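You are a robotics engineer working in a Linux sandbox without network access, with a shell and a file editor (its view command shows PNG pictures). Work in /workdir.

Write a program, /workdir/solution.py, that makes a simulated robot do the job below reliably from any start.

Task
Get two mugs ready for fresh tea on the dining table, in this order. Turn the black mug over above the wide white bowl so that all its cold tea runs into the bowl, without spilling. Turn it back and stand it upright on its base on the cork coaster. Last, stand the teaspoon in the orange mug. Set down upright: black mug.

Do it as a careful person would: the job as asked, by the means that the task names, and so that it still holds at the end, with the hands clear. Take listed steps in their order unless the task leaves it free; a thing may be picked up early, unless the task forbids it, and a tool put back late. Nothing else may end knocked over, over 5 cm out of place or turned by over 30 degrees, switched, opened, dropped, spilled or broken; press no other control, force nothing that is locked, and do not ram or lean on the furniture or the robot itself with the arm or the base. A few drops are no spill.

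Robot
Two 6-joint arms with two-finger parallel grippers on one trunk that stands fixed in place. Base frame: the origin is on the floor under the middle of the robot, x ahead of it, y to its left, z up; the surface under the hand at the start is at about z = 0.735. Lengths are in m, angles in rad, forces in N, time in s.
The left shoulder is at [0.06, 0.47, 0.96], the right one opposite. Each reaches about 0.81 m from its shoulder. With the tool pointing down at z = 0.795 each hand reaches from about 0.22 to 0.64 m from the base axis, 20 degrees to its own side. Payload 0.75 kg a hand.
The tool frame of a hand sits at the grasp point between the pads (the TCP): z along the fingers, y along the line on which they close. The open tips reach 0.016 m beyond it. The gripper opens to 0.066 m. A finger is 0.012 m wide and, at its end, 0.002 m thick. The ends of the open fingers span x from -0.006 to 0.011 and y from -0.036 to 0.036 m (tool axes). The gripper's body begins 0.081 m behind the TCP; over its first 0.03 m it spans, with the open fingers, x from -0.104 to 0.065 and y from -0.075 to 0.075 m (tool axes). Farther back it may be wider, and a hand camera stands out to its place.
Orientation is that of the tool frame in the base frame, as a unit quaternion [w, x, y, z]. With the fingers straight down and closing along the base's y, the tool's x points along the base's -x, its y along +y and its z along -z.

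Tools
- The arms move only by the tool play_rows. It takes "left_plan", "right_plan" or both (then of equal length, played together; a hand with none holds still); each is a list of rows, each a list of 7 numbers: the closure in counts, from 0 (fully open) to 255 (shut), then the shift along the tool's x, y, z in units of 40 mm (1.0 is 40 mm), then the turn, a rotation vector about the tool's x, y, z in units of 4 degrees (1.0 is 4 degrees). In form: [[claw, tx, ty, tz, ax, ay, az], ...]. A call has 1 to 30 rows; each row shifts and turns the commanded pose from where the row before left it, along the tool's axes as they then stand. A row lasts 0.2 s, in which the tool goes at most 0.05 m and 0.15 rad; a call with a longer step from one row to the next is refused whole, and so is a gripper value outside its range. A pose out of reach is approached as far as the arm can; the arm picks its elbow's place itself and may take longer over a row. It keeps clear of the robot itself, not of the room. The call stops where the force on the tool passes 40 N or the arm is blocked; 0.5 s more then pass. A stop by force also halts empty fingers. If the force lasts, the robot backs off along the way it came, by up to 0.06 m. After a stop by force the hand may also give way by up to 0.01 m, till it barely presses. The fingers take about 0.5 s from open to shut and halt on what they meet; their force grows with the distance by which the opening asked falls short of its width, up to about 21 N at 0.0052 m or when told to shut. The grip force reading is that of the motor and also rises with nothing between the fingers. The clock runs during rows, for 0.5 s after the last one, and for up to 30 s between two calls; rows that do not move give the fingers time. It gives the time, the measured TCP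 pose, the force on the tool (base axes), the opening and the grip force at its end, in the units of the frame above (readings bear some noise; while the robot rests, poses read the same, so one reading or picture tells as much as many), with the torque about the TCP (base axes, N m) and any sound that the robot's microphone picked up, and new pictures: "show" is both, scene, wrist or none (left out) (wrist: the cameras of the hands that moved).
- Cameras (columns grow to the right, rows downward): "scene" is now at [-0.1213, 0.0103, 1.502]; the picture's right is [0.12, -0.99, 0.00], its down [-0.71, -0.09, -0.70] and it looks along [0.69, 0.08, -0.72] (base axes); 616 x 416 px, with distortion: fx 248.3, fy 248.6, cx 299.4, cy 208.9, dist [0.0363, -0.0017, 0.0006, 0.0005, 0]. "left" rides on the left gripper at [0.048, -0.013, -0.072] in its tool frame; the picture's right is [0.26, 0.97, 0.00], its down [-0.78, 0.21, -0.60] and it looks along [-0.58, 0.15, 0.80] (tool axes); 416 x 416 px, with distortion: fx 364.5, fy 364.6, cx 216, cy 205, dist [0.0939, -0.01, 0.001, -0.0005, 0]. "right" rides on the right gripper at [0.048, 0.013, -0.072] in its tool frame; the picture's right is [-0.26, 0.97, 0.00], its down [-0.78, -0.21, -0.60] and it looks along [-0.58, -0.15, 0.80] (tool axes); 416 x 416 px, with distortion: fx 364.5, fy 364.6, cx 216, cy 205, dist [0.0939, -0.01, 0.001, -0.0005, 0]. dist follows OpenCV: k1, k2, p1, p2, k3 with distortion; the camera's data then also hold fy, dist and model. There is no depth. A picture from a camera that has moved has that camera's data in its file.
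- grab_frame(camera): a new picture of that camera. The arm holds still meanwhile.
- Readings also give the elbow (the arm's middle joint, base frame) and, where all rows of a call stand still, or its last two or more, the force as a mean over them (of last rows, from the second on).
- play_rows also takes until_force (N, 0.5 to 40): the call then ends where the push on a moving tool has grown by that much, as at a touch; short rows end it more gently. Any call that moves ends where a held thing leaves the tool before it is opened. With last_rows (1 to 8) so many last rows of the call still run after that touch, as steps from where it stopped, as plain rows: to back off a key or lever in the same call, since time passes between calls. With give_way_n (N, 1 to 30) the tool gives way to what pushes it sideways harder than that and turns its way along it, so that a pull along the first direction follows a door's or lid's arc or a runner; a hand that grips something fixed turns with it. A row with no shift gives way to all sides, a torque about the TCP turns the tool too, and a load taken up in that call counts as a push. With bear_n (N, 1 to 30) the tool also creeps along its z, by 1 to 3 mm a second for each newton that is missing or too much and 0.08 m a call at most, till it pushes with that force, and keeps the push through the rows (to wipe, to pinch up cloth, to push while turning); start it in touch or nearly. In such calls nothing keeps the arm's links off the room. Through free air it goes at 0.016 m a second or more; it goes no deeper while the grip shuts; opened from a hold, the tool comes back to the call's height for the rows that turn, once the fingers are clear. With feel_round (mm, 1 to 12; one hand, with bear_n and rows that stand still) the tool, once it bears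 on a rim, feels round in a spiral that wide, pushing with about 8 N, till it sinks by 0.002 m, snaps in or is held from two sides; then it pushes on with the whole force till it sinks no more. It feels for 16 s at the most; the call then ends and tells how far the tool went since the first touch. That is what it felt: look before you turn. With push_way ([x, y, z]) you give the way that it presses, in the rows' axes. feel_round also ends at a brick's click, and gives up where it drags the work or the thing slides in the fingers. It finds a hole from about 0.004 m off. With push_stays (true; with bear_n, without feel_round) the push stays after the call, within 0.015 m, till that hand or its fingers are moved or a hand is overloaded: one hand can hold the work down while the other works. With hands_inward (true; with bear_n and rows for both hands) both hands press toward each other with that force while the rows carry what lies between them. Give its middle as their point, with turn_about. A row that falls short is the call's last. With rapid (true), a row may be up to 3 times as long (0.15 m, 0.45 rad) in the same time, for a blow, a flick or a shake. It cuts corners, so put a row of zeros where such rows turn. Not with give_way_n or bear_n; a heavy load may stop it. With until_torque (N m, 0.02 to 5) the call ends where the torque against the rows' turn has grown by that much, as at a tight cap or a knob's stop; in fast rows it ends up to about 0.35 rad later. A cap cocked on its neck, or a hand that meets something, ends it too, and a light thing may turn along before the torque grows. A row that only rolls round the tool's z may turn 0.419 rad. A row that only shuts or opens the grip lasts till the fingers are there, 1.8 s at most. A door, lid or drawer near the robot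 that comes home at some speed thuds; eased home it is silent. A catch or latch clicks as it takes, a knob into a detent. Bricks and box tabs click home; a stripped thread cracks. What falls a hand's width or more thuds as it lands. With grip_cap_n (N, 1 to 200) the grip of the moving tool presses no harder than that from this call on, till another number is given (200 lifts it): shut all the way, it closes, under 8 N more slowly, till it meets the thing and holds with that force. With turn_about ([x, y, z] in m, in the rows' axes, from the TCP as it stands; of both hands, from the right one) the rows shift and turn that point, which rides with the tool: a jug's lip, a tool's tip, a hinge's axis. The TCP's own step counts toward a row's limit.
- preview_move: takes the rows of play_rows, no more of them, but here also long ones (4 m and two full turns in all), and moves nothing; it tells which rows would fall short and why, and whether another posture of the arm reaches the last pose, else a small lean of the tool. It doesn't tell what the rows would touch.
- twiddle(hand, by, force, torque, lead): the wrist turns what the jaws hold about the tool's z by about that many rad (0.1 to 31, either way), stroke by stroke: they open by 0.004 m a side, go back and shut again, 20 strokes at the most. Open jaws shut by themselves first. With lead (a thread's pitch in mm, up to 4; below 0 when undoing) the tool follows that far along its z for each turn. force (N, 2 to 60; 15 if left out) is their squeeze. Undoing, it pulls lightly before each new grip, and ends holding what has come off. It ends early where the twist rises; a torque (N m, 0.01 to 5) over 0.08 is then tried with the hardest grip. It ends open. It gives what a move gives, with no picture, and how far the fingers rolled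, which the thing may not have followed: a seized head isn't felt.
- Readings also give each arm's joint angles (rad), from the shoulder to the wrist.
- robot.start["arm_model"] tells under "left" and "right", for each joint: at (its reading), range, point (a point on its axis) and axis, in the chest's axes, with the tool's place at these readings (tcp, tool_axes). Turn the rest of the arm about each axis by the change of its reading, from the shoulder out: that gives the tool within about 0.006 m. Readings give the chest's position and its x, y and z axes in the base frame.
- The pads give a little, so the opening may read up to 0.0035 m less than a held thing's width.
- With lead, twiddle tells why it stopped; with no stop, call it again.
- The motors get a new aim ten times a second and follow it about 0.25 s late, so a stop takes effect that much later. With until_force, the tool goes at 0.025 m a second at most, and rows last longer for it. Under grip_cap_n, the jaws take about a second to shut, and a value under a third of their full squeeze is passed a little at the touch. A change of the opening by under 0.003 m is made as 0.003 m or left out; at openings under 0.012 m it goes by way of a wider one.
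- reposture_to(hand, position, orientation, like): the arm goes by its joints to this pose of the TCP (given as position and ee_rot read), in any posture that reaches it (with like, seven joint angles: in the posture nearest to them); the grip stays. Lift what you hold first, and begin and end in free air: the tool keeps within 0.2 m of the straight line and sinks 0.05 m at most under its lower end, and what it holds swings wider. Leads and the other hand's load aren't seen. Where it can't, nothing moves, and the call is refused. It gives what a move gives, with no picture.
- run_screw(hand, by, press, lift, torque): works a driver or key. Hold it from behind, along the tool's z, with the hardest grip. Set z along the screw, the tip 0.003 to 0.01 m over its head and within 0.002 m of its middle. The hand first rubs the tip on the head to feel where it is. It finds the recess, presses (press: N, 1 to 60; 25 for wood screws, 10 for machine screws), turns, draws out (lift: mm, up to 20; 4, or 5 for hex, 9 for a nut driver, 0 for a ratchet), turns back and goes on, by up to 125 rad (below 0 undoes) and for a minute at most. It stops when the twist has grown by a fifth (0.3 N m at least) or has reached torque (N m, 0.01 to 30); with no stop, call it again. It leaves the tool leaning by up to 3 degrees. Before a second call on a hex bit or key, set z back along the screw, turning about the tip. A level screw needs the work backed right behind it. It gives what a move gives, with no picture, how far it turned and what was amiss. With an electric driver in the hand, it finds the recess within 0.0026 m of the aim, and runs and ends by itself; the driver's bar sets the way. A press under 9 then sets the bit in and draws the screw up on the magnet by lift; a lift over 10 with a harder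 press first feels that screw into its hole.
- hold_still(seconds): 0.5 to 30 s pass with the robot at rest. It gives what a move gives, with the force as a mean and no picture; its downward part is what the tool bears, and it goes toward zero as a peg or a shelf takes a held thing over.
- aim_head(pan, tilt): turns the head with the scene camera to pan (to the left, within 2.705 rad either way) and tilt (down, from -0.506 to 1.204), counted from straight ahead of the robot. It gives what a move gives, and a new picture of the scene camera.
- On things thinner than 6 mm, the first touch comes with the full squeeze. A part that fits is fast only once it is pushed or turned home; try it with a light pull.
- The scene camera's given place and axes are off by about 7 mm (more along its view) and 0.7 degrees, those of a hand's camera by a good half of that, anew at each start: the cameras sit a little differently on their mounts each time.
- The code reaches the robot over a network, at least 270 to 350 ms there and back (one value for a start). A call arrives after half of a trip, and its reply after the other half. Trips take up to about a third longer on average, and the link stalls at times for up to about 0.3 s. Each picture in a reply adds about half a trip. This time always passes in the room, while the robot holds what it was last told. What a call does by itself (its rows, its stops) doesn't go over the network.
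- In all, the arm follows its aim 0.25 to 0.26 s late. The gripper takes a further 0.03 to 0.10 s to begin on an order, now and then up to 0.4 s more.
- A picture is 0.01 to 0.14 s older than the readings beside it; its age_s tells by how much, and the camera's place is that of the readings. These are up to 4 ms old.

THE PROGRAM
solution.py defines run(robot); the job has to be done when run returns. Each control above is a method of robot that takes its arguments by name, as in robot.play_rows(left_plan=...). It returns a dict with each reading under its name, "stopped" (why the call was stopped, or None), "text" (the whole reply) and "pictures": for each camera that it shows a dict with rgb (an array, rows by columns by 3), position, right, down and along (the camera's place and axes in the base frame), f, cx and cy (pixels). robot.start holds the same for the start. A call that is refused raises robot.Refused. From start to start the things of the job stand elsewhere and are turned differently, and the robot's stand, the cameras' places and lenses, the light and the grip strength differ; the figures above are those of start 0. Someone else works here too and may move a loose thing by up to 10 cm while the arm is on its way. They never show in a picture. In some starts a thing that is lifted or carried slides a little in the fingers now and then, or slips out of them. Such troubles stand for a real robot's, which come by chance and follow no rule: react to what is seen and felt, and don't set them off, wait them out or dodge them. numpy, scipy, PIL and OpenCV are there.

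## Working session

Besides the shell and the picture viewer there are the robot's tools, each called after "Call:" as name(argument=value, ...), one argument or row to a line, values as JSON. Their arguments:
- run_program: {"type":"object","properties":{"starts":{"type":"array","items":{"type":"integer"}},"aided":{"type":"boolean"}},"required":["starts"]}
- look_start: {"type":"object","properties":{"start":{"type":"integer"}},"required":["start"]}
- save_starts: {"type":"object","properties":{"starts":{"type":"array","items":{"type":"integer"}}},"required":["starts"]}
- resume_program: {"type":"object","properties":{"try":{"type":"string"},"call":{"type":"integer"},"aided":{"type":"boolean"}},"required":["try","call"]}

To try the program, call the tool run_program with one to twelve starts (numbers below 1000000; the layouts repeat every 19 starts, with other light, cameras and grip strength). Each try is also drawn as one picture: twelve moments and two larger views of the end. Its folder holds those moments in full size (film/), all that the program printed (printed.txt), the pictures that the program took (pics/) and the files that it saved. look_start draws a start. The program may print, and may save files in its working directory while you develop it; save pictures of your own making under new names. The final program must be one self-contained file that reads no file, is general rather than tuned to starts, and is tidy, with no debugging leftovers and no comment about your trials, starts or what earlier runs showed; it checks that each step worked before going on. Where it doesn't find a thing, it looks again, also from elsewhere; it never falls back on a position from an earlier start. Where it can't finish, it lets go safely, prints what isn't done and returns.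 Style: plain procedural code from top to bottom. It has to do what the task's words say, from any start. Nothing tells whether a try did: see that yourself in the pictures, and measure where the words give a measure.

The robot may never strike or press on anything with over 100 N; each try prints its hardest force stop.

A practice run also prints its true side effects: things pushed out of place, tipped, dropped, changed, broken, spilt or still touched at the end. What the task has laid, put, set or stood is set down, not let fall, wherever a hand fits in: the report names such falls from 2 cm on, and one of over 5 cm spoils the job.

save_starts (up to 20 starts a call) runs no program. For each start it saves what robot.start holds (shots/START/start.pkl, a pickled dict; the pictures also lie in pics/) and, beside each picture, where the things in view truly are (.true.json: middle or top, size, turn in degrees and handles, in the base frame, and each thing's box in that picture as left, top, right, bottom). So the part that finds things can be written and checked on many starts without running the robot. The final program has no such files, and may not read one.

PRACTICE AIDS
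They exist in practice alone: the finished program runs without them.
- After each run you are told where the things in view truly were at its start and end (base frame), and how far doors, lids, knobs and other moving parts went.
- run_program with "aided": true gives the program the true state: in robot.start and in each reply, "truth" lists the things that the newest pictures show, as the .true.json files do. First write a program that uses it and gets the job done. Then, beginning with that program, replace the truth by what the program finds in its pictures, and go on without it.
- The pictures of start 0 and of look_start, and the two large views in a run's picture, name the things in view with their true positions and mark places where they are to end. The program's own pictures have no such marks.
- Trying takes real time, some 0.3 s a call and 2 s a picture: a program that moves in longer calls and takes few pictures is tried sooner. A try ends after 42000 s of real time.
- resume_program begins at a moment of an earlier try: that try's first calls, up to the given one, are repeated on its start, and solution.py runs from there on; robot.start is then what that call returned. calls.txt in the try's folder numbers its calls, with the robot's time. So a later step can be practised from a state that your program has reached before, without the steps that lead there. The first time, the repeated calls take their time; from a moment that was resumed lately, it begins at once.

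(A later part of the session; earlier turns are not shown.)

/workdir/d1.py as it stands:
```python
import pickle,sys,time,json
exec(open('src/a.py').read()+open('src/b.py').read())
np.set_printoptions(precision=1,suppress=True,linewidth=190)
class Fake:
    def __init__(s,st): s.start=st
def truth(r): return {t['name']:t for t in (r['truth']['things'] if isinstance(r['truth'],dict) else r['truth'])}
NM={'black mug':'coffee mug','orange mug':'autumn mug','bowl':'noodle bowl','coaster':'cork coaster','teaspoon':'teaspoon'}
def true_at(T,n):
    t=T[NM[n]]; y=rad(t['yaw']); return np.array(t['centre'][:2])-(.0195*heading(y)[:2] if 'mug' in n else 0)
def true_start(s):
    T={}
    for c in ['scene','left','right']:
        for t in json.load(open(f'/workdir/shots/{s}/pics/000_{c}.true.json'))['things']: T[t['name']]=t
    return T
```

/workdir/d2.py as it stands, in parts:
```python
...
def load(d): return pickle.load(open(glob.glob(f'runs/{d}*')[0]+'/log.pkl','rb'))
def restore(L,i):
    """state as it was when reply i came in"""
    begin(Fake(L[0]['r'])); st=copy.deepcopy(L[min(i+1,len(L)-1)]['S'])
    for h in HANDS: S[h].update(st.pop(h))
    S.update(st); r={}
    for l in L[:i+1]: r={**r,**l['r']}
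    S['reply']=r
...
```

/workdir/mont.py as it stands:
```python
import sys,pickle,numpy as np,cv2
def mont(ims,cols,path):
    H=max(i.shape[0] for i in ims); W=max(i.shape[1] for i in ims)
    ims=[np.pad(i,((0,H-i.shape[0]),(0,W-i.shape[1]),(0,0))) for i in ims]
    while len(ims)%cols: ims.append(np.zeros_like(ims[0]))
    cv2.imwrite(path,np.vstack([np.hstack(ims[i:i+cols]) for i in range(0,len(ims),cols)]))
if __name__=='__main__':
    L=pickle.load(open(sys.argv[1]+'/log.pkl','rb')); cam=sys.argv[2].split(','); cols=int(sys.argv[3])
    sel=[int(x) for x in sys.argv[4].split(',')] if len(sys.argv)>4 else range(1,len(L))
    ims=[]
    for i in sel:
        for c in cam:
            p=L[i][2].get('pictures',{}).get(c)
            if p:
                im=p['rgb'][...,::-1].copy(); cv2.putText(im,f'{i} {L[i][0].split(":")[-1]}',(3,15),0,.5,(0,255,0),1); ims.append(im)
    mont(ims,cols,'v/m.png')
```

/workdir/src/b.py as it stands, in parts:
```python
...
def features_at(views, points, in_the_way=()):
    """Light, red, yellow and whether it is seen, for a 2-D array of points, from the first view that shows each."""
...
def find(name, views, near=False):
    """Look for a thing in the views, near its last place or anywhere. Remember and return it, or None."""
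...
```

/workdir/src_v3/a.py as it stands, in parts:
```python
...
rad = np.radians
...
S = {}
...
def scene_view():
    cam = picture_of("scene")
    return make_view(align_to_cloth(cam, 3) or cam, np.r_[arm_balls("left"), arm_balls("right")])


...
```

```bash
cd /workdir; cat t41.py; python t41.py 015_start6 66 172 | cut -c1-230
```

```text
exec(open('d2.py').read())
L=load(sys.argv[1]); a,b=int(sys.argv[2]),int(sys.argv[3])
T0=truth(L[0]['r']); off=None
for i,l in list(enumerate(L))[a:b]:
    if i==0: continue
    restore(L,i); h='right' if 'right_plan' in l['kw'] or (l['name']!='play_rows' and 'spoon' in l['where']) else 'left'; p,R=pose(h); r=S['reply']
    if off is None and 'bowl' in S['things']: off=np.r_[S['things']['bowl']['at'][:2]-true_at(T0,'bowl'),0]
    T=truth(l['r']) if l['r'].get('truth') else {}; t=T.get('teaspoon' if h=='right' else 'coffee mug')
    w=l['where'].replace('>follow>play','').replace('>picture_of','').replace('attempt>','').replace('both_views>','')
    w='>'.join(w.split('>')[-3:])
    print(i,f"{r['t']:.0f}",l['name'][:1],l['kw'].get('camera',len(l['kw'].get(h+'_plan',[]))),w,h[0],(p*1e3).round().astype(int),'r%.2f'%reach_of(h,p,R),'w%.1f/%.0f'%(r[h+'_grip_width']*1e3,r[h+'_grasp_force']),'F',np.array(r[h+'_ft_force']).round().astype(int),*(('T',((t['centre']+off)*1e3).round().astype(int),'y%.0f'%t['yaw'],'t',t.get('tilt')) if t and off is not None else ()),(r['stopped'] or '')[8:60])
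66 120 g scene pick_up_spoon>search>scene_view r [ 268 -474 1156] r0.45 w66.0/0 F [6 0 1] T [ 406 -420  740] y-40 t 0 
67 129 p 23 stand_spoon>pick_up_spoon>swing r [ 364 -458 1021] r0.36 w66.0/0 F [0 0 6] T [ 406 -420  740] y-40 t 0 
68 129 g right stand_spoon>pick_up_spoon>wrist_view r [ 364 -457 1021] r0.36 w66.0/0 F [0 0 6] T [ 406 -420  740] y-40 t 0 
69 132 p 6 stand_spoon>pick_up_spoon>go_straight r [ 368 -459  894] r0.28 w66.0/0 F [2 0 6] T [ 406 -420  740] y-40 t 0 
70 132 g right stand_spoon>pick_up_spoon>wrist_view r [ 368 -459  893] r0.28 w66.0/0 F [2 0 6] T [ 406 -420  740] y-40 t 0 
71 132 g scene stand_spoon>pick_up_spoon>scene_view r [ 368 -459  893] r0.28 w66.0/0 F [2 0 6] T [ 406 -420  740] y-40 t 0 
72 135 p 5 stand_spoon>pick_up_spoon>go_straight r [ 367 -463  789] r0.26 w66.0/0 F [3 0 5] T [ 463 -438  741] y-34 t 0 
73 136 p 1 stand_spoon>pick_up_spoon>go_straight r [ 370 -466  790] r0.26 w66.0/0 F [-7  4  1] T [ 469 -441  740] y-34 t 0 
74 136 g right stand_spoon>pick_up_spoon>wrist_view r [ 370 -466  790] r0.26 w66.0/0 F [-7  4  1] T [ 469 -441  740] y-34 t 0 
75 136 g scene stand_spoon>pick_up_spoon>scene_view r [ 370 -466  790] r0.26 w66.0/0 F [-7  4  1] T [ 469 -441  740] y-34 t 0 
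76 141 p 11 pick_up_spoon>rise>go_straight r [ 368 -473 1005] r0.34 w66.0/0 F [ 2  0 -9] T [ 469 -441  740] y-34 t 0 
77 147 p 27 stand_spoon>pick_up_spoon>swing r [ 442 -474 1028] r0.42 w66.0/0 F [-12   2  -5] T [ 469 -441  740] y-34 t 0 
78 147 g right stand_spoon>pick_up_spoon>wrist_view r [ 441 -474 1027] r0.42 w66.0/0 F [-12   2  -5] T [ 469 -441  740] y-34 t 0 
79 150 p 6 stand_spoon>pick_up_spoon>go_straight r [ 441 -473  894] r0.36 w66.0/0 F [ 2 -2  6] T [ 469 -441  740] y-34 t 0 
80 150 g right stand_spoon>pick_up_spoon>wrist_view r [ 441 -473  894] r0.36 w66.0/0 F [ 2 -2  6] T [ 469 -441  740] y-34 t 0 
81 150 g scene stand_spoon>pick_up_spoon>scene_view r [ 441 -473  894] r0.36 w66.0/0 F [ 2 -2  6] T [ 469 -441  740] y-34 t 0 
82 154 p 5 stand_spoon>pick_up_spoon>go_straight r [ 454 -483  842] r0.34 w65.8/0 F [-2  2  2] T [ 469 -441  740] y-34 t 0 in row 5 (right hand): the force on the tool passed 
83 156 h 0 recover l [ 275  107 1008] r0.43 w66.0/0 F [-2  2 -2] T [546 313 787] y121 t 0 
84 157 p 1 recover>relax l [ 276  108 1008] r0.43 w66.0/0 F [ 4 -6 -2] T [546 313 787] y121 t 0 
85 159 p 3 recover>set_claw>play l [ 277  108 1008] r0.43 w66.0/0 F [ 4 -6 -2] T [546 313 787] y121 t 0 
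86 160 p 1 recover>relax r [ 454 -482  843] r0.34 w66.0/0 F [-6  2  1] T [ 469 -441  740] y-34 t 0 
87 161 p 3 recover>set_claw>play r [ 455 -482  844] r0.34 w66.0/0 F [-5  2  1] T [ 469 -441  740] y-34 t 0 
88 165 p 14 recover>park>swing l [ 265  473 1151] r0.45 w66.0/0 F [ 2  0 -7] T [546 313 787] y121 t 0 
89 168 p 8 park>rise>go_straight r [ 454 -486  998] r0.40 w66.0/0 F [ 2  0 -9] T [ 469 -441  740] y-34 t 0 
90 171 p 12 recover>park>swing r [ 271 -469 1153] r0.45 w66.0/0 F [ 1  0 -8] T [ 469 -441  740] y-34 t 0 
91 172 p 1 stand_spoon>park>swing r [ 269 -468 1153] r0.45 w66.0/0 F [-1  0  3] T [ 469 -441  740] y-34 t 0 
92 172 g scene stand_spoon>search>scene_view r [ 269 -468 1153] r0.45 w66.0/0 F [-1  0  3] T [ 469 -441  740] y-34 t 0 
93 177 p 15 stand_spoon>watch>swing l [ 280  108 1011] r0.43 w66.0/0 F [-4  6  0] T [546 313 787] y121 t 0 
94 177 g left stand_spoon>wrist_view r [ 269 -469 1152] r0.45 w66.0/0 F [-1  1  1] T [ 469 -441  740] y-34 t 0 
95 177 g scene pick_up_spoon>search>scene_view r [ 269 -469 1152] r0.45 w66.0/0 F [-1  1  1] T [ 469 -441  740] y-34 t 0 
96 186 p 27 stand_spoon>pick_up_spoon>swing r [ 432 -489 1021] r0.41 w66.0/0 F [1 0 7] T [ 469 -441  740] y-34 t 0 
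97 186 g right stand_spoon>pick_up_spoon>wrist_view r [ 432 -489 1021] r0.41 w66.0/0 F [1 0 7] T [ 469 -441  740] y-34 t 0 
98 189 p 6 stand_spoon>pick_up_spoon>go_straight r [ 431 -486  892] r0.35 w66.0/0 F [ 2 -1  6] T [ 469 -441  740] y-34 t 0 
99 189 g right stand_spoon>pick_up_spoon>wrist_view r [ 431 -486  892] r0.35 w66.0/0 F [ 2 -1  6] T [ 469 -441  740] y-34 t 0 
100 189 g scene stand_spoon>pick_up_spoon>scene_view r [ 431 -486  892] r0.35 w66.0/0 F [ 2 -1  6] T [ 469 -441  740] y-34 t 0 
101 192 p 5 stand_spoon>pick_up_spoon>go_straight r [ 435 -492  815] r0.34 w66.0/0 F [ 3 -1 -2] T [ 469 -441  740] y-34 t 0 in row 5 (right hand): the force on the tool passed 
102 195 h 0 recover l [ 280  106 1009] r0.43 w66.0/0 F [-2  1 -2] T [546 313 787] y121 t 0 
103 196 p 1 recover>relax l [ 281  107 1009] r0.43 w66.0/0 F [ 3 -2 -4] T [546 313 787] y121 t 0 
104 197 p 3 recover>set_claw>play l [ 281  106 1010] r0.43 w66.0/0 F [ 3 -2 -3] T [546 313 787] y121 t 0 
105 198 p 1 recover>relax r [ 435 -492  816] r0.34 w66.0/0 F [-5  1 -2] T [ 469 -441  740] y-34 t 0 
106 200 p 3 recover>set_claw>play r [ 436 -493  817] r0.34 w66.0/0 F [-5  1 -1] T [ 469 -441  740] y-34 t 0 
107 204 p 14 recover>park>swing l [ 266  474 1154] r0.45 w66.0/0 F [ 1  0 -8] T [546 313 787] y121 t 0 
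108 206 p 10 park>rise>go_straight r [ 435 -494 1002] r0.41 w66.0/0 F [ 1  0 -7] T [ 469 -441  740] y-34 t 0 
109 213 p 27 recover>park>swing r [ 270 -468 1154] r0.45 w66.0/0 F [ 2 -1 -8] T [ 469 -441  740] y-34 t 0 
110 214 p 1 stand_spoon>park>swing r [ 269 -471 1149] r0.44 w66.0/0 F [7 2 9] T [ 469 -441  740] y-34 t 0 
111 214 g scene stand_spoon>search>scene_view r [ 269 -471 1149] r0.44 w66.0/0 F [7 2 9] T [ 469 -441  740] y-34 t 0 
112 219 p 15 stand_spoon>watch>swing l [ 278  108 1013] r0.43 w66.0/0 F [ 2 -1  6] T [546 313 787] y121 t 0 
113 219 g left stand_spoon>wrist_view r [ 269 -471 1148] r0.44 w66.0/0 F [5 2 5] T [ 469 -441  740] y-34 t 0 
114 219 g scene pick_up_spoon>search>scene_view r [ 269 -471 1148] r0.44 w66.0/0 F [5 2 5] T [ 469 -441  740] y-34 t 0 
115 228 p 27 stand_spoon>pick_up_spoon>swing r [ 435 -490 1023] r0.42 w66.0/0 F [1 1 6] T [ 469 -441  740] y-34 t 0 
116 228 g right stand_spoon>pick_up_spoon>wrist_view r [ 435 -490 1023] r0.42 w66.0/0 F [1 1 6] T [ 469 -441  740] y-34 t 0 
117 230 p 6 stand_spoon>pick_up_spoon>go_straight r [ 432 -488  893] r0.35 w66.0/0 F [ 2 -1  6] T [ 469 -441  740] y-34 t 0 
118 230 g right stand_spoon>pick_up_spoon>wrist_view r [ 431 -488  893] r0.35 w66.0/0 F [ 2 -1  6] T [ 469 -441  740] y-34 t 0 
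119 230 g scene stand_spoon>pick_up_spoon>scene_view r [ 431 -488  893] r0.35 w66.0/0 F [ 2 -1  6] T [ 469 -441  740] y-34 t 0 
120 234 p 5 stand_spoon>pick_up_spoon>go_straight r [ 444 -494  808] r0.34 w66.0/0 F [-14   4  27] T [ 469 -441  740] y-34 t 0 
121 236 p 1 stand_spoon>pick_up_spoon>go_straight r [ 449 -495  811] r0.35 w66.0/0 F [-3  0  5] T [ 469 -441  740] y-34 t 0 in row 1 (right hand): the force on the tool passed 
122 238 h 0 recover l [ 277  107 1009] r0.43 w66.0/0 F [-2  2 -1] T [546 313 787] y121 t 0 
123 239 p 1 recover>relax l [ 276  108 1009] r0.43 w66.0/0 F [-2  4 -7] T [546 313 787] y121 t 0 
124 241 p 3 recover>set_claw>play l [ 275  107 1009] r0.43 w66.0/0 F [ 0  2 -6] T [546 313 787] y121 t 0 
125 242 p 1 recover>relax r [ 450 -495  812] r0.35 w66.0/0 F [ 2 -1  5] T [ 469 -441  740] y-34 t 0 
126 243 p 3 recover>set_claw>play r [ 450 -495  812] r0.35 w66.0/0 F [ 1 -1  5] T [ 469 -441  740] y-34 t 0 
127 247 p 14 recover>park>swing l [ 264  472 1150] r0.45 w66.0/0 F [ 2  0 -7] T [546 313 787] y121 t 0 
128 250 p 10 park>rise>go_straight r [ 448 -495  996] r0.41 w66.0/0 F [ 1  0 -8] T [ 469 -441  740] y-34 t 0 
129 255 p 25 recover>park>swing r [ 268 -470 1155] r0.45 w66.0/0 F [ 1  0 -8] T [ 469 -441  740] y-34 t 0 
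130 256 p 1 stand_spoon>park>swing r [ 271 -468 1149] r0.44 w66.0/0 F [0 0 6] T [ 469 -441  740] y-34 t 0 
131 256 g scene stand_spoon>search>scene_view r [ 271 -468 1149] r0.44 w66.0/0 F [0 0 6] T [ 469 -441  740] y-34 t 0 
132 261 p 13 stand_spoon>watch>swing l [ 282  107 1015] r0.43 w66.0/0 F [0 0 6] T [546 313 787] y121 t 0 
133 261 g left stand_spoon>wrist_view r [ 271 -468 1148] r0.44 w66.0/0 F [-1  0  4] T [ 469 -441  740] y-34 t 0 
134 261 g scene pick_up_spoon>search>scene_view r [ 271 -468 1148] r0.44 w66.0/0 F [-1  0  4] T [ 469 -441  740] y-34 t 0 
135 270 p 26 stand_spoon>pick_up_spoon>swing r [ 436 -492 1023] r0.42 w66.0/0 F [2 0 7] T [ 469 -441  740] y-34 t 0 
136 270 g right stand_spoon>pick_up_spoon>wrist_view r [ 436 -492 1023] r0.42 w66.0/0 F [2 0 7] T [ 469 -441  740] y-34 t 0 
137 273 p 6 stand_spoon>pick_up_spoon>go_straight r [ 433 -488  892] r0.35 w66.0/0 F [ 2 -2  6] T [ 469 -441  740] y-34 t 0 
138 273 g right stand_spoon>pick_up_spoon>wrist_view r [ 433 -487  892] r0.35 w66.0/0 F [ 2 -2  6] T [ 469 -441  740] y-34 t 0 
139 273 g scene stand_spoon>pick_up_spoon>scene_view r [ 433 -487  892] r0.35 w66.0/0 F [ 2 -2  6] T [ 469 -441  740] y-34 t 0 
140 276 p 5 stand_spoon>pick_up_spoon>go_straight r [ 437 -492  789] r0.35 w66.0/0 F [-10   3   5] T [ 469 -441  740] y-34 t 0 
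141 276 g right stand_spoon>pick_up_spoon>wrist_view r [ 437 -492  789] r0.35 w66.0/0 F [-10   3   5] T [ 469 -441  740] y-34 t 0 
142 276 g scene stand_spoon>pick_up_spoon>scene_view r [ 437 -492  789] r0.35 w66.0/0 F [-10   3   5] T [ 469 -441  740] y-34 t 0 
143 280 p 4 stand_spoon>pick_up_spoon>go_straight r [ 442 -495  760] r0.35 w37.9/0 F [-8  3  6] T [ 469 -441  740] y-34 t 0 
144 281 p 1 stand_spoon>pick_up_spoon>go_straight r [ 437 -494  758] r0.35 w37.9/0 F [ 3 -2  2] T [ 469 -441  740] y-34 t 0 
145 282 p 1 stand_spoon>pick_up_spoon>lower_to_touch r [ 437 -492  755] r0.35 w37.9/0 F [-7  1  7] T [ 469 -441  740] y-34 t 0 
146 283 p 1 stand_spoon>pick_up_spoon>lower_to_touch r [ 441 -493  754] r0.35 w37.9/0 F [-10   3   6] T [ 469 -441  740] y-34 t 0 
147 284 p 1 stand_spoon>pick_up_spoon>lower_to_touch r [ 441 -492  752] r0.35 w37.9/0 F [ 4 -1  4] T [ 469 -441  740] y-34 t 0 
148 285 p 1 stand_spoon>pick_up_spoon>lower_to_touch r [ 439 -492  751] r0.35 w38.2/0 F [ 5 -3 11] T [ 469 -441  740] y-34 t 0 
149 286 p 1 pick_up_spoon>lower_to_touch>relax r [ 439 -492  751] r0.35 w38.4/1 F [-1  1 -4] T [ 469 -441  740] y-34 t 0 
150 288 p 3 pick_up_spoon>set_claw>play r [ 439 -491  751] r0.35 w13.7/26 F [3 0 0] T [ 470 -440  741] y-34 t 0 
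151 290 p 6 stand_spoon>pick_up_spoon>go_straight r [ 435 -492  802] r0.35 w13.7/27 F [ 3 -1 -9] T [ 465 -441  790] y-34 t 1 
152 293 p 12 stand_spoon>rise>go_straight r [ 438 -493 1032] r0.43 w13.7/27 F [ 1  2 -8] T [ 469 -441 1021] y-34 t 1 
153 299 p 22 stand_spoon>swing r [ 472 -250 1058] r0.54 w13.7/28 F [-13 -15  -5] T [ 469 -248  997] y33 t 78 
154 300 p 4 stand_spoon>go_straight r [ 531 -278  995] r0.54 w13.7/28 F [-11  -8   0] T [ 529 -274  933] y33 t 78 
155 300 g left stand_spoon>wrist_view r [ 531 -278  995] r0.54 w13.7/28 F [-11  -8   0] T [ 529 -274  933] y33 t 78 
156 300 g scene stand_spoon>scene_view r [ 531 -278  995] r0.54 w13.7/28 F [-11  -8   0] T [ 529 -274  933] y33 t 78 
157 304 p 6 stand_spoon>go_straight r [ 532 -277  926] r0.52 w13.7/27 F [3 2 4] T [ 529 -273  863] y33 t 77 
158 306 p 7 stand_spoon>go_straight r [ 530 -276  873] r0.52 w13.7/27 F [2 1 4] T [ 528 -273  811] y33 t 78 
159 308 p 3 release>set_claw>play r [ 529 -277  871] r0.52 w32.6/0 F [ 3  3 -1] T [ 535 -281  803] y39 t 67 
160 310 p 7 stand_spoon>release>go_straight r [ 497 -230  923] r0.53 w32.6/0 F [ 0 -2 -7] T [ 535 -281  803] y39 t 67 
161 312 p 4 park>rise>go_straight r [ 489 -237 1001] r0.54 w32.6/0 F [ 0 -1 -7] T [ 535 -281  803] y39 t 67 
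162 316 p 15 stand_spoon>park>swing r [ 263 -468 1152] r0.44 w65.5/0 F [8 2 8] T [ 535 -281  803] y39 t 67 
163 316 g left stand_spoon>wrist_view r [ 263 -468 1152] r0.44 w65.5/0 F [8 2 8] T [ 535 -281  803] y39 t 67 
164 319 h 0 put_everything_down>recover l [ 281  106 1011] r0.43 w66.0/0 F [0 0 0] T [546 313 787] y121 t 0 
165 320 p 1 put_everything_down>recover>relax l [ 280  106 1010] r0.43 w66.0/0 F [-1  2 -6] T [546 313 787] y121 t 0 
166 321 p 3 recover>set_claw>play l [ 280  106 1011] r0.43 w66.0/0 F [-1  3 -6] T [546 313 787] y121 t 0 
167 322 p 1 put_everything_down>recover>relax r [ 261 -468 1152] r0.44 w65.5/0 F [-5  1 -7] T [ 535 -281  803] y39 t 67 
168 324 p 3 recover>set_claw>play r [ 261 -468 1153] r0.44 w65.5/0 F [-5  1 -7] T [ 535 -281  803] y39 t 67 
169 328 p 14 recover>park>swing l [ 266  468 1150] r0.45 w66.0/0 F [ 2 -1 -8] T [546 313 787] y121 t 0 
170 328 p 1 recover>park>swing r [ 273 -471 1147] r0.45 w65.5/0 F [ -8   1 -11] T [ 535 -281  803] y39 t 67 
```

View /workdir/runs/015_start6/film.png

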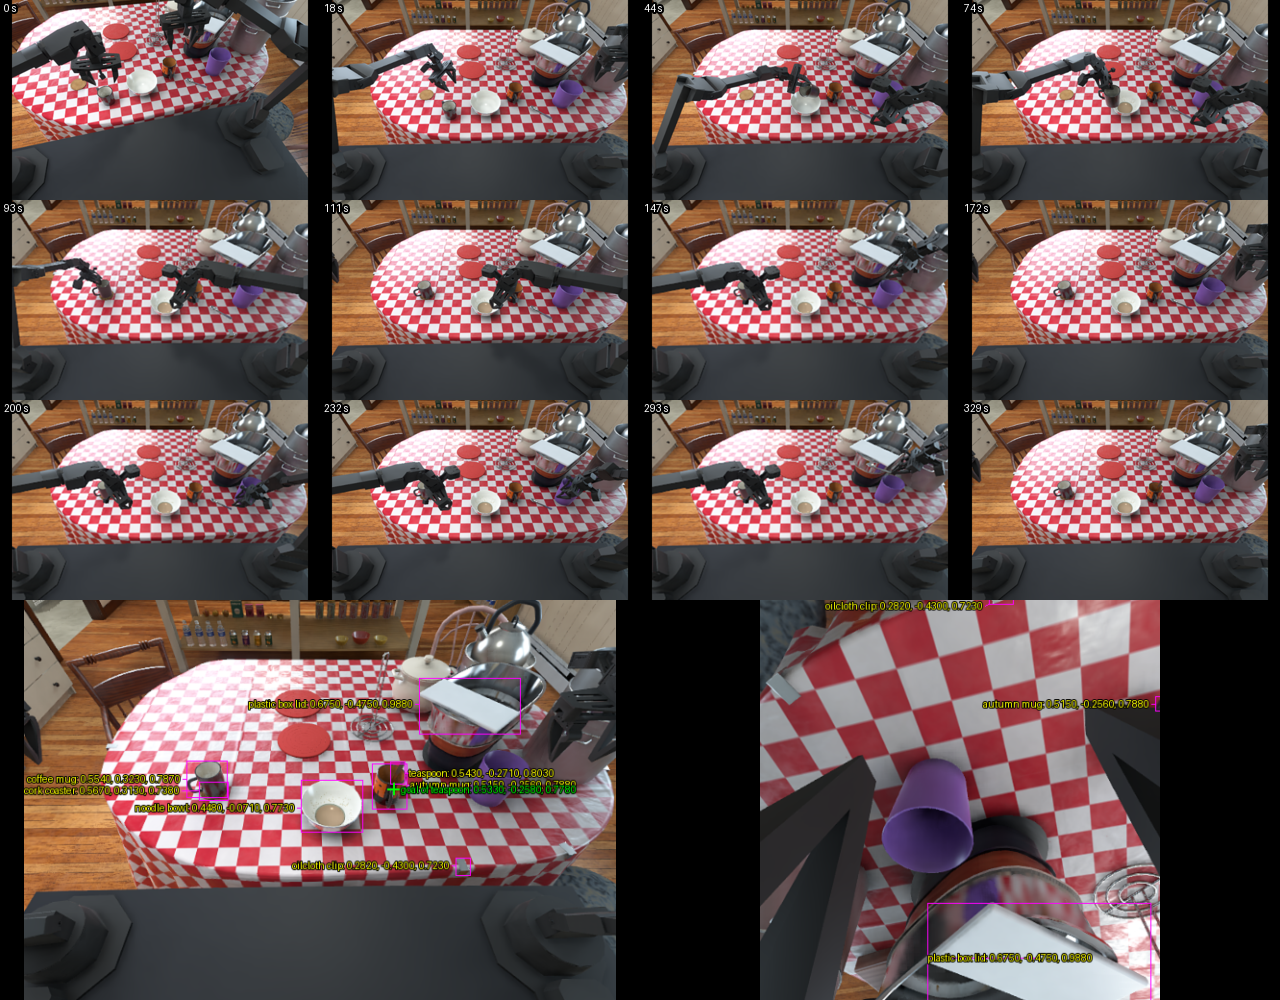

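```bash
cd /workdir; cat > t46.py <<'E'
exec(open('d2.py').read())
for d in sorted(glob.glob('runs/'+sys.argv[1]+'*')):
    L=pickle.load(open(d+'/log.pkl','rb')); last={}; out=[]
    for i,l in enumerate(L):
        if not l['r'].get('truth'): continue
        for n,t in truth(l['r']).items():
            c=np.array(t['centre'])
            held=i>0 and ((n=='coffee mug' and (len(l['S']['left']['load']) or len(L[last.get(n,(0,))[0]].get('S',{}).get('left',{}).get('load',[])))) or (n=='teaspoon' and (len(l['S']['right']['load']) or c[2]>.75)))
            if n in last and not held and np.linalg.norm(c-last[n][1])>.004: out.append(f"{n} @{i} {((c-last[n][1])*1e3).round()} dyaw {t['yaw']-last[n][2]:.0f} {'>'.join(l['where'].split('>')[1:3])}")
            last[n]=(i,c,t['yaw'])
    print(d[5:],*out,sep='\n     ')
E
python t46.py 01[245]; python - <<'E'
exec(open('/workdir/d2.py').read())
L=load('015_start0')
for n,t in {**truth(L[0]['r']),**truth(L[-1]['r']),**truth(L[4]['r'])}.items(): print(n,t)
E
```

```text
012_start10
     coffee mug @16 [ 2. -5.  1.] dyaw 4 set_claw>play
012_start11
     coffee mug @13 [-4.  2.  1.] dyaw -5 set_claw>play
     round trivet @37 [250.  27.   0.] dyaw 0 set_mug_down>go_straight
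     round trivet @53 [-250.  -27.    0.] dyaw 0 park>rise
     oilcloth clip @58 [  51. -312.    0.] dyaw 0 go_straight>follow
     oilcloth clip @72 [-51. 312.   0.] dyaw 0 rise>go_straight
012_start12
     oilcloth clip @3 [  51. -313.    0.] dyaw 0 park>swing
     coffee mug @15 [-6.  3.  3.] dyaw -5 set_claw>play
012_start13
012_start2
012_start3
     coffee mug @13 [-1.  5.  2.] dyaw -6 set_claw>play
     oilcloth clip @59 [  51. -313.    0.] dyaw 0 go_straight>follow
     oilcloth clip @72 [-51. 313.   0.] dyaw 0 rise>go_straight
012_start4
012_start5
012_start6
012_start7
012_start8
     oilcloth clip @67 [  51. -313.    0.] dyaw 0 go_straight>follow
     oilcloth clip @76 [-51. 313.   0.] dyaw 0 rise>go_straight
     teaspoon @77 [  -5.    2. -247.] dyaw 333 swing>follow
     oilcloth clip @85 [  51. -313.    0.] dyaw 0 go_straight>follow
     oilcloth clip @95 [-51. 313.   0.] dyaw 0 rise>go_straight
012_start9
     oilcloth clip @60 [  51. -313.    0.] dyaw 0 go_straight>follow
     oilcloth clip @74 [-51. 313.   0.] dyaw 0 rise>go_straight
014_start11
     round trivet @45 [250.  27.   0.] dyaw 0 stand_mug>put_mug_on_coaster
     round trivet @63 [-250.  -27.    0.] dyaw 0 stand_mug>park
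     oilcloth clip @74 [  51. -312.    0.] dyaw 0 stand_spoon>pick_up_spoon
     teaspoon @86 [4. 0. 1.] dyaw 0 stand_spoon>pick_up_spoon
     oilcloth clip @88 [-51. 312.   0.] dyaw 0 stand_spoon>rise
014_start2
     oilcloth clip @70 [  51. -313.    0.] dyaw 0 stand_spoon>pick_up_spoon
     oilcloth clip @84 [-51. 313.   0.] dyaw 0 stand_spoon>rise
014_start5
     teaspoon @117 [ 4. -1.  1.] dyaw 0 stand_spoon>pick_up_spoon
     teaspoon @118 [59. -8. -1.] dyaw 2 stand_spoon>pick_up_spoon
     plastic box lid @124 [10.  1.  0.] dyaw -4 stand_spoon>pick_up_spoon
     steel roasting pan @124 [ 3. -4.  0.] dyaw -4 stand_spoon>pick_up_spoon
     plastic box lid @223 [ 45. -17.   0.] dyaw 0 stand_spoon>pick_up_spoon
     steel roasting pan @223 [ 17. -20.   0.] dyaw -7 stand_spoon>pick_up_spoon
     plastic box lid @257 [23. -4.  0.] dyaw -1 stand_spoon>pick_up_spoon
     copper roasting pan @257 [ 4. -1.  0.] dyaw -2 stand_spoon>pick_up_spoon
     steel roasting pan @257 [11. -5.  0.] dyaw -5 stand_spoon>pick_up_spoon
014_start7
     round trivet @43 [250.  27.   0.] dyaw 0 stand_mug>put_mug_on_coaster
     round trivet @59 [-250.  -27.    0.] dyaw 0 stand_mug>park
     oilcloth clip @70 [  51. -313.    0.] dyaw 0 stand_spoon>pick_up_spoon
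     oilcloth clip @83 [-51. 313.   0.] dyaw 0 stand_spoon>rise
015_start0
015_start1
     round trivet @48 [250.  27.   0.] dyaw 0 stand_mug>put_mug_on_coaster
     round trivet @61 [-250.  -27.    0.] dyaw 0 stand_mug>put_mug_on_coaster
     oilcloth clip @76 [  51. -313.    0.] dyaw 0 stand_spoon>pick_up_spoon
     oilcloth clip @87 [-51. 313.   0.] dyaw 0 stand_spoon>rise
015_start3
     oilcloth clip @69 [  51. -313.    0.] dyaw 0 stand_spoon>pick_up_spoon
     teaspoon @72 [-14.  19.   0.] dyaw 0 stand_spoon>pick_up_spoon
     teaspoon @73 [-25.  34.   1.] dyaw 1 stand_spoon>pick_up_spoon
     teaspoon @74 [-15.  19.  -1.] dyaw 1 stand_spoon>pick_up_spoon
     oilcloth clip @75 [-51. 313.   0.] dyaw 0 stand_spoon>pick_up_spoon
     oilcloth clip @83 [  51. -313.    0.] dyaw 0 stand_spoon>pick_up_spoon
     oilcloth clip @91 [-51. 313.   0.] dyaw 0 stand_spoon>pick_up_spoon
015_start4
     coffee mug @13 [-5.  2.  2.] dyaw -7 empty_mug>pick_up_mug
015_start5
015_start6
     oilcloth clip @67 [  51. -313.    0.] dyaw 0 stand_spoon>pick_up_spoon
     teaspoon @72 [ 57. -18.   1.] dyaw 6 stand_spoon>pick_up_spoon
     teaspoon @73 [ 6. -3. -1.] dyaw 0 stand_spoon>pick_up_spoon
     plastic tub @82 [ 20. -22.  -1.] dyaw 0 stand_spoon>pick_up_spoon
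     oilcloth clip @90 [-51. 313.   0.] dyaw 0 recover>park
     oilcloth clip @96 [  51. -313.    0.] dyaw 0 stand_spoon>pick_up_spoon
     oilcloth clip @109 [-51. 313.   0.] dyaw 0 recover>park
     oilcloth clip @115 [  51. -313.    0.] dyaw 0 stand_spoon>pick_up_spoon
     plastic tub @120 [ 7. -1. -2.] dyaw 1 stand_spoon>pick_up_spoon
     plastic tub @121 [ 5. -1.  1.] dyaw 0 stand_spoon>pick_up_spoon
     oilcloth clip @129 [-51. 313.   0.] dyaw 0 recover>park
     oilcloth clip @135 [  51. -313.    0.] dyaw 0 stand_spoon>pick_up_spoon
     oilcloth clip @153 [-51. 313.   0.] dyaw 0 stand_spoon>swing
015_start8
     oilcloth clip @72 [  51. -313.    0.] dyaw 0 stand_spoon>pick_up_spoon
     oilcloth clip @83 [-51. 313.   0.] dyaw 0 stand_spoon>rise
015_start9
     oilcloth clip @71 [  51. -313.    0.] dyaw 0 stand_spoon>pick_up_spoon
     oilcloth clip @86 [-51. 313.   0.] dyaw 0 stand_spoon>rise
coffee mug {'name': 'coffee mug', 'centre': [0.44, 0.146, 0.781], 'size': [0.117, 0.078, 0.092], 'yaw': -170.0, 'tilt': 0, 'foot_top_z': [0.735, 0.827], 'handles': [[0.389, 0.137, 0.787]]}
noodle bowl {'name': 'noodle bowl', 'centre': [0.419, -0.019, 0.773], 'size': [0.18, 0.171, 0.076], 'yaw': -172.0, 'tilt': 0, 'foot_top_z': [0.735, 0.811]}
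cork coaster {'name': 'cork coaster', 'centre': [0.504, 0.291, 0.738], 'size': [0.094, 0.094, 0.006], 'yaw': -117.0, 'tilt': 0, 'foot_top_z': [0.735, 0.741]}
teaspoon {'name': 'teaspoon', 'centre': [0.355, -0.296, 0.74], 'size': [0.029, 0.137, 0.011], 'yaw': -7.0, 'tilt': 0, 'foot_top_z': [0.735, 0.746]}
autumn mug {'name': 'autumn mug', 'centre': [0.508, -0.197, 0.788], 'size': [0.125, 0.086, 0.105], 'yaw': 16.0, 'tilt': 0, 'foot_top_z': [0.735, 0.84], 'handles': [[0.561, -0.181, 0.795]]}
plastic box lid {'name': 'plastic box lid', 'centre': [0.575, -0.425, 0.988], 'size': [0.13, 0.25, 0.012], 'yaw': 130.0, 'tilt': 0, 'foot_top_z': [0.982, 0.994]}
plastic tub {'name': 'plastic tub', 'centre': [0.395, -0.51, 0.805], 'size': [0.124, 0.118, 0.14], 'yaw': 90.0, 'tilt': 0, 'foot_top_z': [0.735, 0.875]}
```

```bash
cd /workdir; cat > t47.py <<'E'
exec(open('d2.py').read())
for d in ['014_start5','015_start6','012_start2','015_start0']:
    L=load(d); T={}
    for l in L[::-1]:
        for t in l['r'].get('truth') or []: T[t['name']]=t
    print(d)
    for n,t in T.items():
        if n not in NM.values(): print('  ',n,t['centre'],t['size'],t['yaw'],t.get('foot_top_z'))
E
python t47.py; cat t38.py
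```

```text
014_start5
   oilcloth clip [0.282, -0.38, 0.723] [0.026, 0.039, 0.028] 90.0 [0.709, 0.737]
   plastic tub [0.495, -0.51, 0.805] [0.124, 0.118, 0.14] 90.0 [0.735, 0.875]
   plastic box lid [0.675, -0.425, 0.988] [0.13, 0.25, 0.012] 130.0 [0.982, 0.994]
   copper roasting pan [0.76, -0.525, 0.859] [0.365, 0.213, 0.067] 130.0 [0.825, 0.892]
   steel roasting pan [0.76, -0.525, 0.937] [0.406, 0.237, 0.09] 130.0 [0.892, 0.982]
   black roasting pan [0.76, -0.525, 0.786] [0.307, 0.179, 0.078] 130.0 [0.747, 0.825]
   oval platter [0.76, -0.525, 0.741] [0.351, 0.221, 0.012] 130.0 [0.735, 0.747]
   paper towel stand [0.898, -0.215, 0.887] [0.174, 0.17, 0.304] 130.0 [0.735, 1.039]
   round trivet [0.822, 0.061, 0.739] [0.208, 0.208, 0.009] 90.0 [0.735, 0.744]
   cookie jar lid [1.085, -0.435, 0.911] [0.192, 0.192, 0.053] 90.0 [0.884, 0.937]
015_start6
   oilcloth clip [0.282, -0.43, 0.723] [0.026, 0.039, 0.028] 90.0 [0.709, 0.737]
   plastic box lid [0.675, -0.475, 0.988] [0.13, 0.25, 0.012] 130.0 [0.982, 0.994]
   plastic tub [0.495, -0.56, 0.805] [0.124, 0.118, 0.14] 90.0 [0.735, 0.875]
   steel roasting pan [0.76, -0.575, 0.937] [0.406, 0.237, 0.09] 130.0 [0.892, 0.982]
   paper towel stand [0.898, -0.265, 0.887] [0.174, 0.17, 0.304] 130.0 [0.735, 1.039]
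   round trivet [0.822, 0.011, 0.739] [0.208, 0.208, 0.009] 90.0 [0.735, 0.744]
   copper roasting pan [0.76, -0.575, 0.859] [0.365, 0.213, 0.067] 130.0 [0.825, 0.892]
   black roasting pan [0.76, -0.575, 0.786] [0.307, 0.179, 0.078] 130.0 [0.747, 0.825]
   oval platter [0.76, -0.575, 0.741] [0.351, 0.221, 0.012] 130.0 [0.735, 0.747]
012_start2
   round trivet [0.772, 0.011, 0.739] [0.208, 0.208, 0.009] 90.0 [0.735, 0.744]
   plastic box lid [0.625, -0.475, 0.988] [0.13, 0.25, 0.012] 130.0 [0.982, 0.994]
   paper towel stand [0.848, -0.265, 0.887] [0.174, 0.17, 0.304] 130.0 [0.735, 1.039]
   plastic tub [0.445, -0.56, 0.805] [0.124, 0.118, 0.14] 90.0 [0.735, 0.875]
   oilcloth clip [0.232, -0.43, 0.723] [0.026, 0.039, 0.028] 90.0 [0.709, 0.737]
015_start0
   plastic box lid [0.575, -0.425, 0.988] [0.13, 0.25, 0.012] 130.0 [0.982, 0.994]
   plastic tub [0.395, -0.51, 0.805] [0.124, 0.118, 0.14] 90.0 [0.735, 0.875]
   steel roasting pan [0.66, -0.525, 0.937] [0.406, 0.237, 0.09] 130.0 [0.892, 0.982]
   copper roasting pan [0.66, -0.525, 0.859] [0.365, 0.213, 0.067] 130.0 [0.825, 0.892]
   paper towel stand [0.798, -0.215, 0.887] [0.174, 0.17, 0.304] 130.0 [0.735, 1.039]
   round trivet [0.722, 0.061, 0.739] [0.208, 0.208, 0.009] 90.0 [0.735, 0.744]
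   black roasting pan [0.66, -0.525, 0.786] [0.307, 0.179, 0.078] 130.0 [0.747, 0.825]
   oval platter [0.66, -0.525, 0.741] [0.351, 0.221, 0.012] 130.0 [0.735, 0.747]
   oilcloth clip [0.233, -0.693, 0.723] [0.035, 0.043, 0.028] 90.0 [0.709, 0.737]
exec(open('d2.py').read())
ims=[]
for r in ['012_start2','012_start3','012_start4','012_start5','012_start8','012_start9']:
    L=load(r); i=[i for i,l in enumerate(L) if l['name']=='aim_head'][0]; restore(L,i); v=scene_view(); [find(n,[v]) for n in ("bowl","black mug","orange mug")]; map_clutter(v)
    P=plane(CLUTTER_AREA,TABLE,.0025); im=sample(v,v['rgb'],P)[...,::-1].copy()
    m=cv2.resize((S['clutter']==0).astype(np.uint8),im.shape[1::-1],interpolation=0); c,_=cv2.findContours(m,cv2.RETR_LIST,cv2.CHAIN_APPROX_NONE); cv2.drawContours(im,c,-1,(0,255,0),1)
    ims.append(im[::-1,::-1].copy())
mont(ims,2,'v/m.png')
```

```bash
cd /workdir; cat d1.py; cat > t48.py <<'E'
exec(open('d2.py').read())
# collect for each layout: survey state (things, clutter view) and true obstacles
out={}
for d in sorted(glob.glob('runs/01[2-9]*'))+sorted(glob.glob('runs/02*')):
    try: L=pickle.load(open(d+'/log.pkl','rb'))
    except Exception: continue
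    s=int(d.split('start')[1])%19; T={}
    for l in L[::-1]:
        for t in l['r'].get('truth') or []: T[t['name']]=t
    if 'plastic tub' not in T: continue
    i=[i for i,l in enumerate(L) if l['name']=='aim_head'][0]; restore(L,i); v=scene_view(); S['things']={}
    for n in NM: find(n,[v])
    off=np.median([(S['things'][n]['at'][:2]-true_at(T,n)) for n in NM],0)
    out[s]=dict(view=v,things=copy.deepcopy(S['things']),origin=S['origin'],tub=np.array(T['plastic tub']['centre'][:2])+off,oyaw=rad(T['autumn mug']['yaw']),run=d)
    P=np.r_[out[s]['tub'],0]+np.array([[[0,0,.875],[-.03,0,.875],[.03,0,.875],[0,0,.76],[-.03,0.02,.76],[0,0,.8]]])
    f=features_at([v],P)[0]; print(s,d[5:],out[s]['tub'],'L',f[:,0].round(2),'R',f[:,1].round(2),'Y',f[:,2].round(2),f[:,3].round(1))
pickle.dump(out,open('layouts.pkl','wb'))
E
python t48.py
```

```text
import pickle,sys,time,json
exec(open('src/a.py').read()+open('src/b.py').read())
np.set_printoptions(precision=1,suppress=True,linewidth=190)
class Fake:
    def __init__(s,st): s.start=st
def truth(r): return {t['name']:t for t in (r['truth']['things'] if isinstance(r['truth'],dict) else r['truth'])}
NM={'black mug':'coffee mug','orange mug':'autumn mug','bowl':'noodle bowl','coaster':'cork coaster','teaspoon':'teaspoon'}
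def true_at(T,n):
    t=T[NM[n]]; y=rad(t['yaw']); return np.array(t['centre'][:2])-(.0195*heading(y)[:2] if 'mug' in n else 0)
def true_start(s):
    T={}
    for c in ['scene','left','right']:
        for t in json.load(open(f'/workdir/shots/{s}/pics/000_{c}.true.json'))['things']: T[t['name']]=t
    return T
10 012_start10 [ 0.5 -0.5] L [-1.  -1.  -1.1 -0.8 -0.9 -0.8] R [0.2 0.2 0.2 0.3 0.2 0.3] Y [-0.6 -0.6 -0.6 -0.5 -0.5 -0.5] [1. 1. 1. 1. 1. 1.]
11 012_start11 [ 0.5 -0.5] L [-1.1 -1.  -1.2 -0.9 -0.9 -0.9] R [0.2 0.2 0.2 0.2 0.3 0.3] Y [-0.6 -0.7 -0.6 -0.5 -0.5 -0.5] [1. 1. 1. 1. 1. 1.]
12 012_start12 [ 0.5 -0.5] L [-1.  -1.  -1.1 -0.8 -0.8 -0.8] R [0.2 0.2 0.2 0.3 0.3 0.3] Y [-0.6 -0.6 -0.6 -0.5 -0.5 -0.5] [1. 1. 1. 1. 1. 1.]
13 012_start13 [ 0.4 -0.5] L [-1.1 -0.9 -1.1 -0.8 -0.9 -0.8] R [0.2 0.2 0.2 0.2 0.2 0.2] Y [-0.6 -0.6 -0.6 -0.5 -0.5 -0.5] [1. 1. 1. 1. 1. 1.]
2 012_start2 [ 0.4 -0.6] L [-1.  -0.9 -1.1 -0.8 -0.8 -0.8] R [0.2 0.2 0.2 0.3 0.3 0.3] Y [-0.6 -0.6 -0.6 -0.5 -0.5 -0.5] [1. 1. 1. 1. 1. 1.]
3 012_start3 [ 0.5 -0.5] L [-1.  -1.  -1.1 -0.8 -0.9 -0.8] R [0.2 0.2 0.2 0.2 0.2 0.2] Y [-0.6 -0.7 -0.6 -0.5 -0.5 -0.5] [1. 1. 1. 1. 1. 1.]
4 012_start4 [ 0.5 -0.5] L [-1.  -1.  -1.  -0.8 -0.8 -0.8] R [0.2 0.2 0.2 0.3 0.3 0.3] Y [-0.6 -0.6 -0.6 -0.5 -0.5 -0.5] [1. 1. 1. 1. 1. 1.]
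5 012_start5 [ 0.5 -0.5] L [-1.  -0.9 -1.  -0.8 -0.8 -0.8] R [0.2 0.2 0.2 0.3 0.3 0.3] Y [-0.6 -0.6 -0.6 -0.5 -0.5 -0.5] [1. 1. 1. 1. 1. 1.]
6 012_start6 [ 0.5 -0.6] L [-1.1 -0.9 -1.1 -0.9 -0.9 -0.9] R [0.2 0.2 0.2 0.2 0.2 0.2] Y [-0.6 -0.6 -0.6 -0.5 -0.5 -0.5] [1. 1. 1. 1. 1. 1.]
7 012_start7 [ 0.4 -0.5] L [-1.1 -1.  -1.  -0.8 -0.9 -0.8] R [0.2 0.3 0.2 0.3 0.2 0.3] Y [-0.6 -0.7 -0.5 -0.5 -0.5 -0.5] [1. 1. 1. 1. 1. 1.]
8 012_start8 [ 0.4 -0.5] L [-1.  -0.9 -1.1 -0.8 -0.8 -0.8] R [0.2 0.2 0.2 0.2 0.2 0.2] Y [-0.6 -0.6 -0.6 -0.5 -0.5 -0.5] [1. 1. 1. 1. 1. 1.]
9 012_start9 [ 0.5 -0.5] L [-1.  -1.  -1.1 -0.8 -0.9 -0.8] R [0.2 0.2 0.2 0.2 0.2 0.2] Y [-0.6 -0.6 -0.6 -0.5 -0.5 -0.5] [1. 1. 1. 1. 1. 1.]
11 014_start11 [ 0.5 -0.5] L [-1.1 -1.  -1.2 -0.8 -0.9 -0.9] R [0.2 0.2 0.2 0.2 0.2 0.3] Y [-0.6 -0.6 -0.6 -0.5 -0.5 -0.5] [1. 1. 1. 1. 1. 1.]
2 014_start2 [ 0.4 -0.6] L [-1.  -0.9 -1.1 -0.8 -0.8 -0.8] R [0.2 0.2 0.2 0.3 0.3 0.3] Y [-0.6 -0.7 -0.6 -0.5 -0.5 -0.5] [1. 1. 1. 1. 1. 1.]
5 014_start5 [ 0.5 -0.5] L [-1.  -1.  -1.1 -0.7 -0.8 -0.8] R [0.2 0.2 0.2 0.3 0.3 0.3] Y [-0.6 -0.6 -0.6 -0.5 -0.5 -0.5] [1. 1. 1. 1. 1. 1.]
7 014_start7 [ 0.4 -0.5] L [-1.1 -0.9 -1.  -0.9 -0.9 -0.8] R [0.2 0.2 0.2 0.3 0.3 0.3] Y [-0.6 -0.6 -0.5 -0.6 -0.5 -0.5] [1. 1. 1. 1. 1. 1.]
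0 015_start0 [ 0.4 -0.5] L [-1.  -0.9 -1.1 -0.7 -0.8 -0.8] R [0.2 0.2 0.2 0.2 0.2 0.2] Y [-0.6 -0.6 -0.6 -0.5 -0.5 -0.5] [1. 1. 1. 1. 1. 1.]
1 015_start1 [ 0.4 -0.5] L [-1.  -0.9 -1.1 -0.8 -0.8 -0.8] R [0.2 0.2 0.2 0.3 0.2 0.3] Y [-0.6 -0.6 -0.6 -0.5 -0.5 -0.5] [1. 1. 1. 1. 1. 1.]
3 015_start3 [ 0.5 -0.5] L [-1.1 -1.  -1.1 -0.8 -0.9 -0.8] R [0.2 0.2 0.2 0.3 0.3 0.2] Y [-0.6 -0.6 -0.6 -0.5 -0.5 -0.5] [1. 1. 1. 1. 1. 1.]
4 015_start4 [ 0.5 -0.5] L [-1.  -0.9 -1.  -0.8 -0.8 -0.8] R [0.2 0.2 0.2 0.3 0.3 0.3] Y [-0.6 -0.6 -0.6 -0.5 -0.5 -0.5] [1. 1. 1. 1. 1. 1.]
5 015_start5 [ 0.5 -0.5] L [-1.  -0.9 -1.  -0.8 -0.8 -0.8] R [0.2 0.2 0.2 0.3 0.3 0.2] Y [-0.6 -0.6 -0.6 -0.5 -0.5 -0.5] [1. 1. 1. 1. 1. 1.]
6 015_start6 [ 0.5 -0.6] L [-1.  -0.9 -1.1 -0.9 -0.9 -0.9] R [0.2 0.2 0.2 0.2 0.3 0.2] Y [-0.6 -0.6 -0.6 -0.5 -0.5 -0.5] [1. 1. 1. 1. 1. 1.]
8 015_start8 [ 0.4 -0.5] L [-1.  -1.  -1.1 -0.8 -0.8 -0.8] R [0.2 0.2 0.2 0.2 0.2 0.2] Y [-0.6 -0.6 -0.6 -0.5 -0.5 -0.5] [1. 1. 1. 1. 1. 1.]
9 015_start9 [ 0.5 -0.5] L [-1.1 -1.  -1.1 -0.8 -0.9 -0.8] R [0.2 0.2 0.2 0.2 0.2 0.2] Y [-0.6 -0.6 -0.6 -0.5 -0.5 -0.5] [1. 1. 1. 1. 1. 1.]
```

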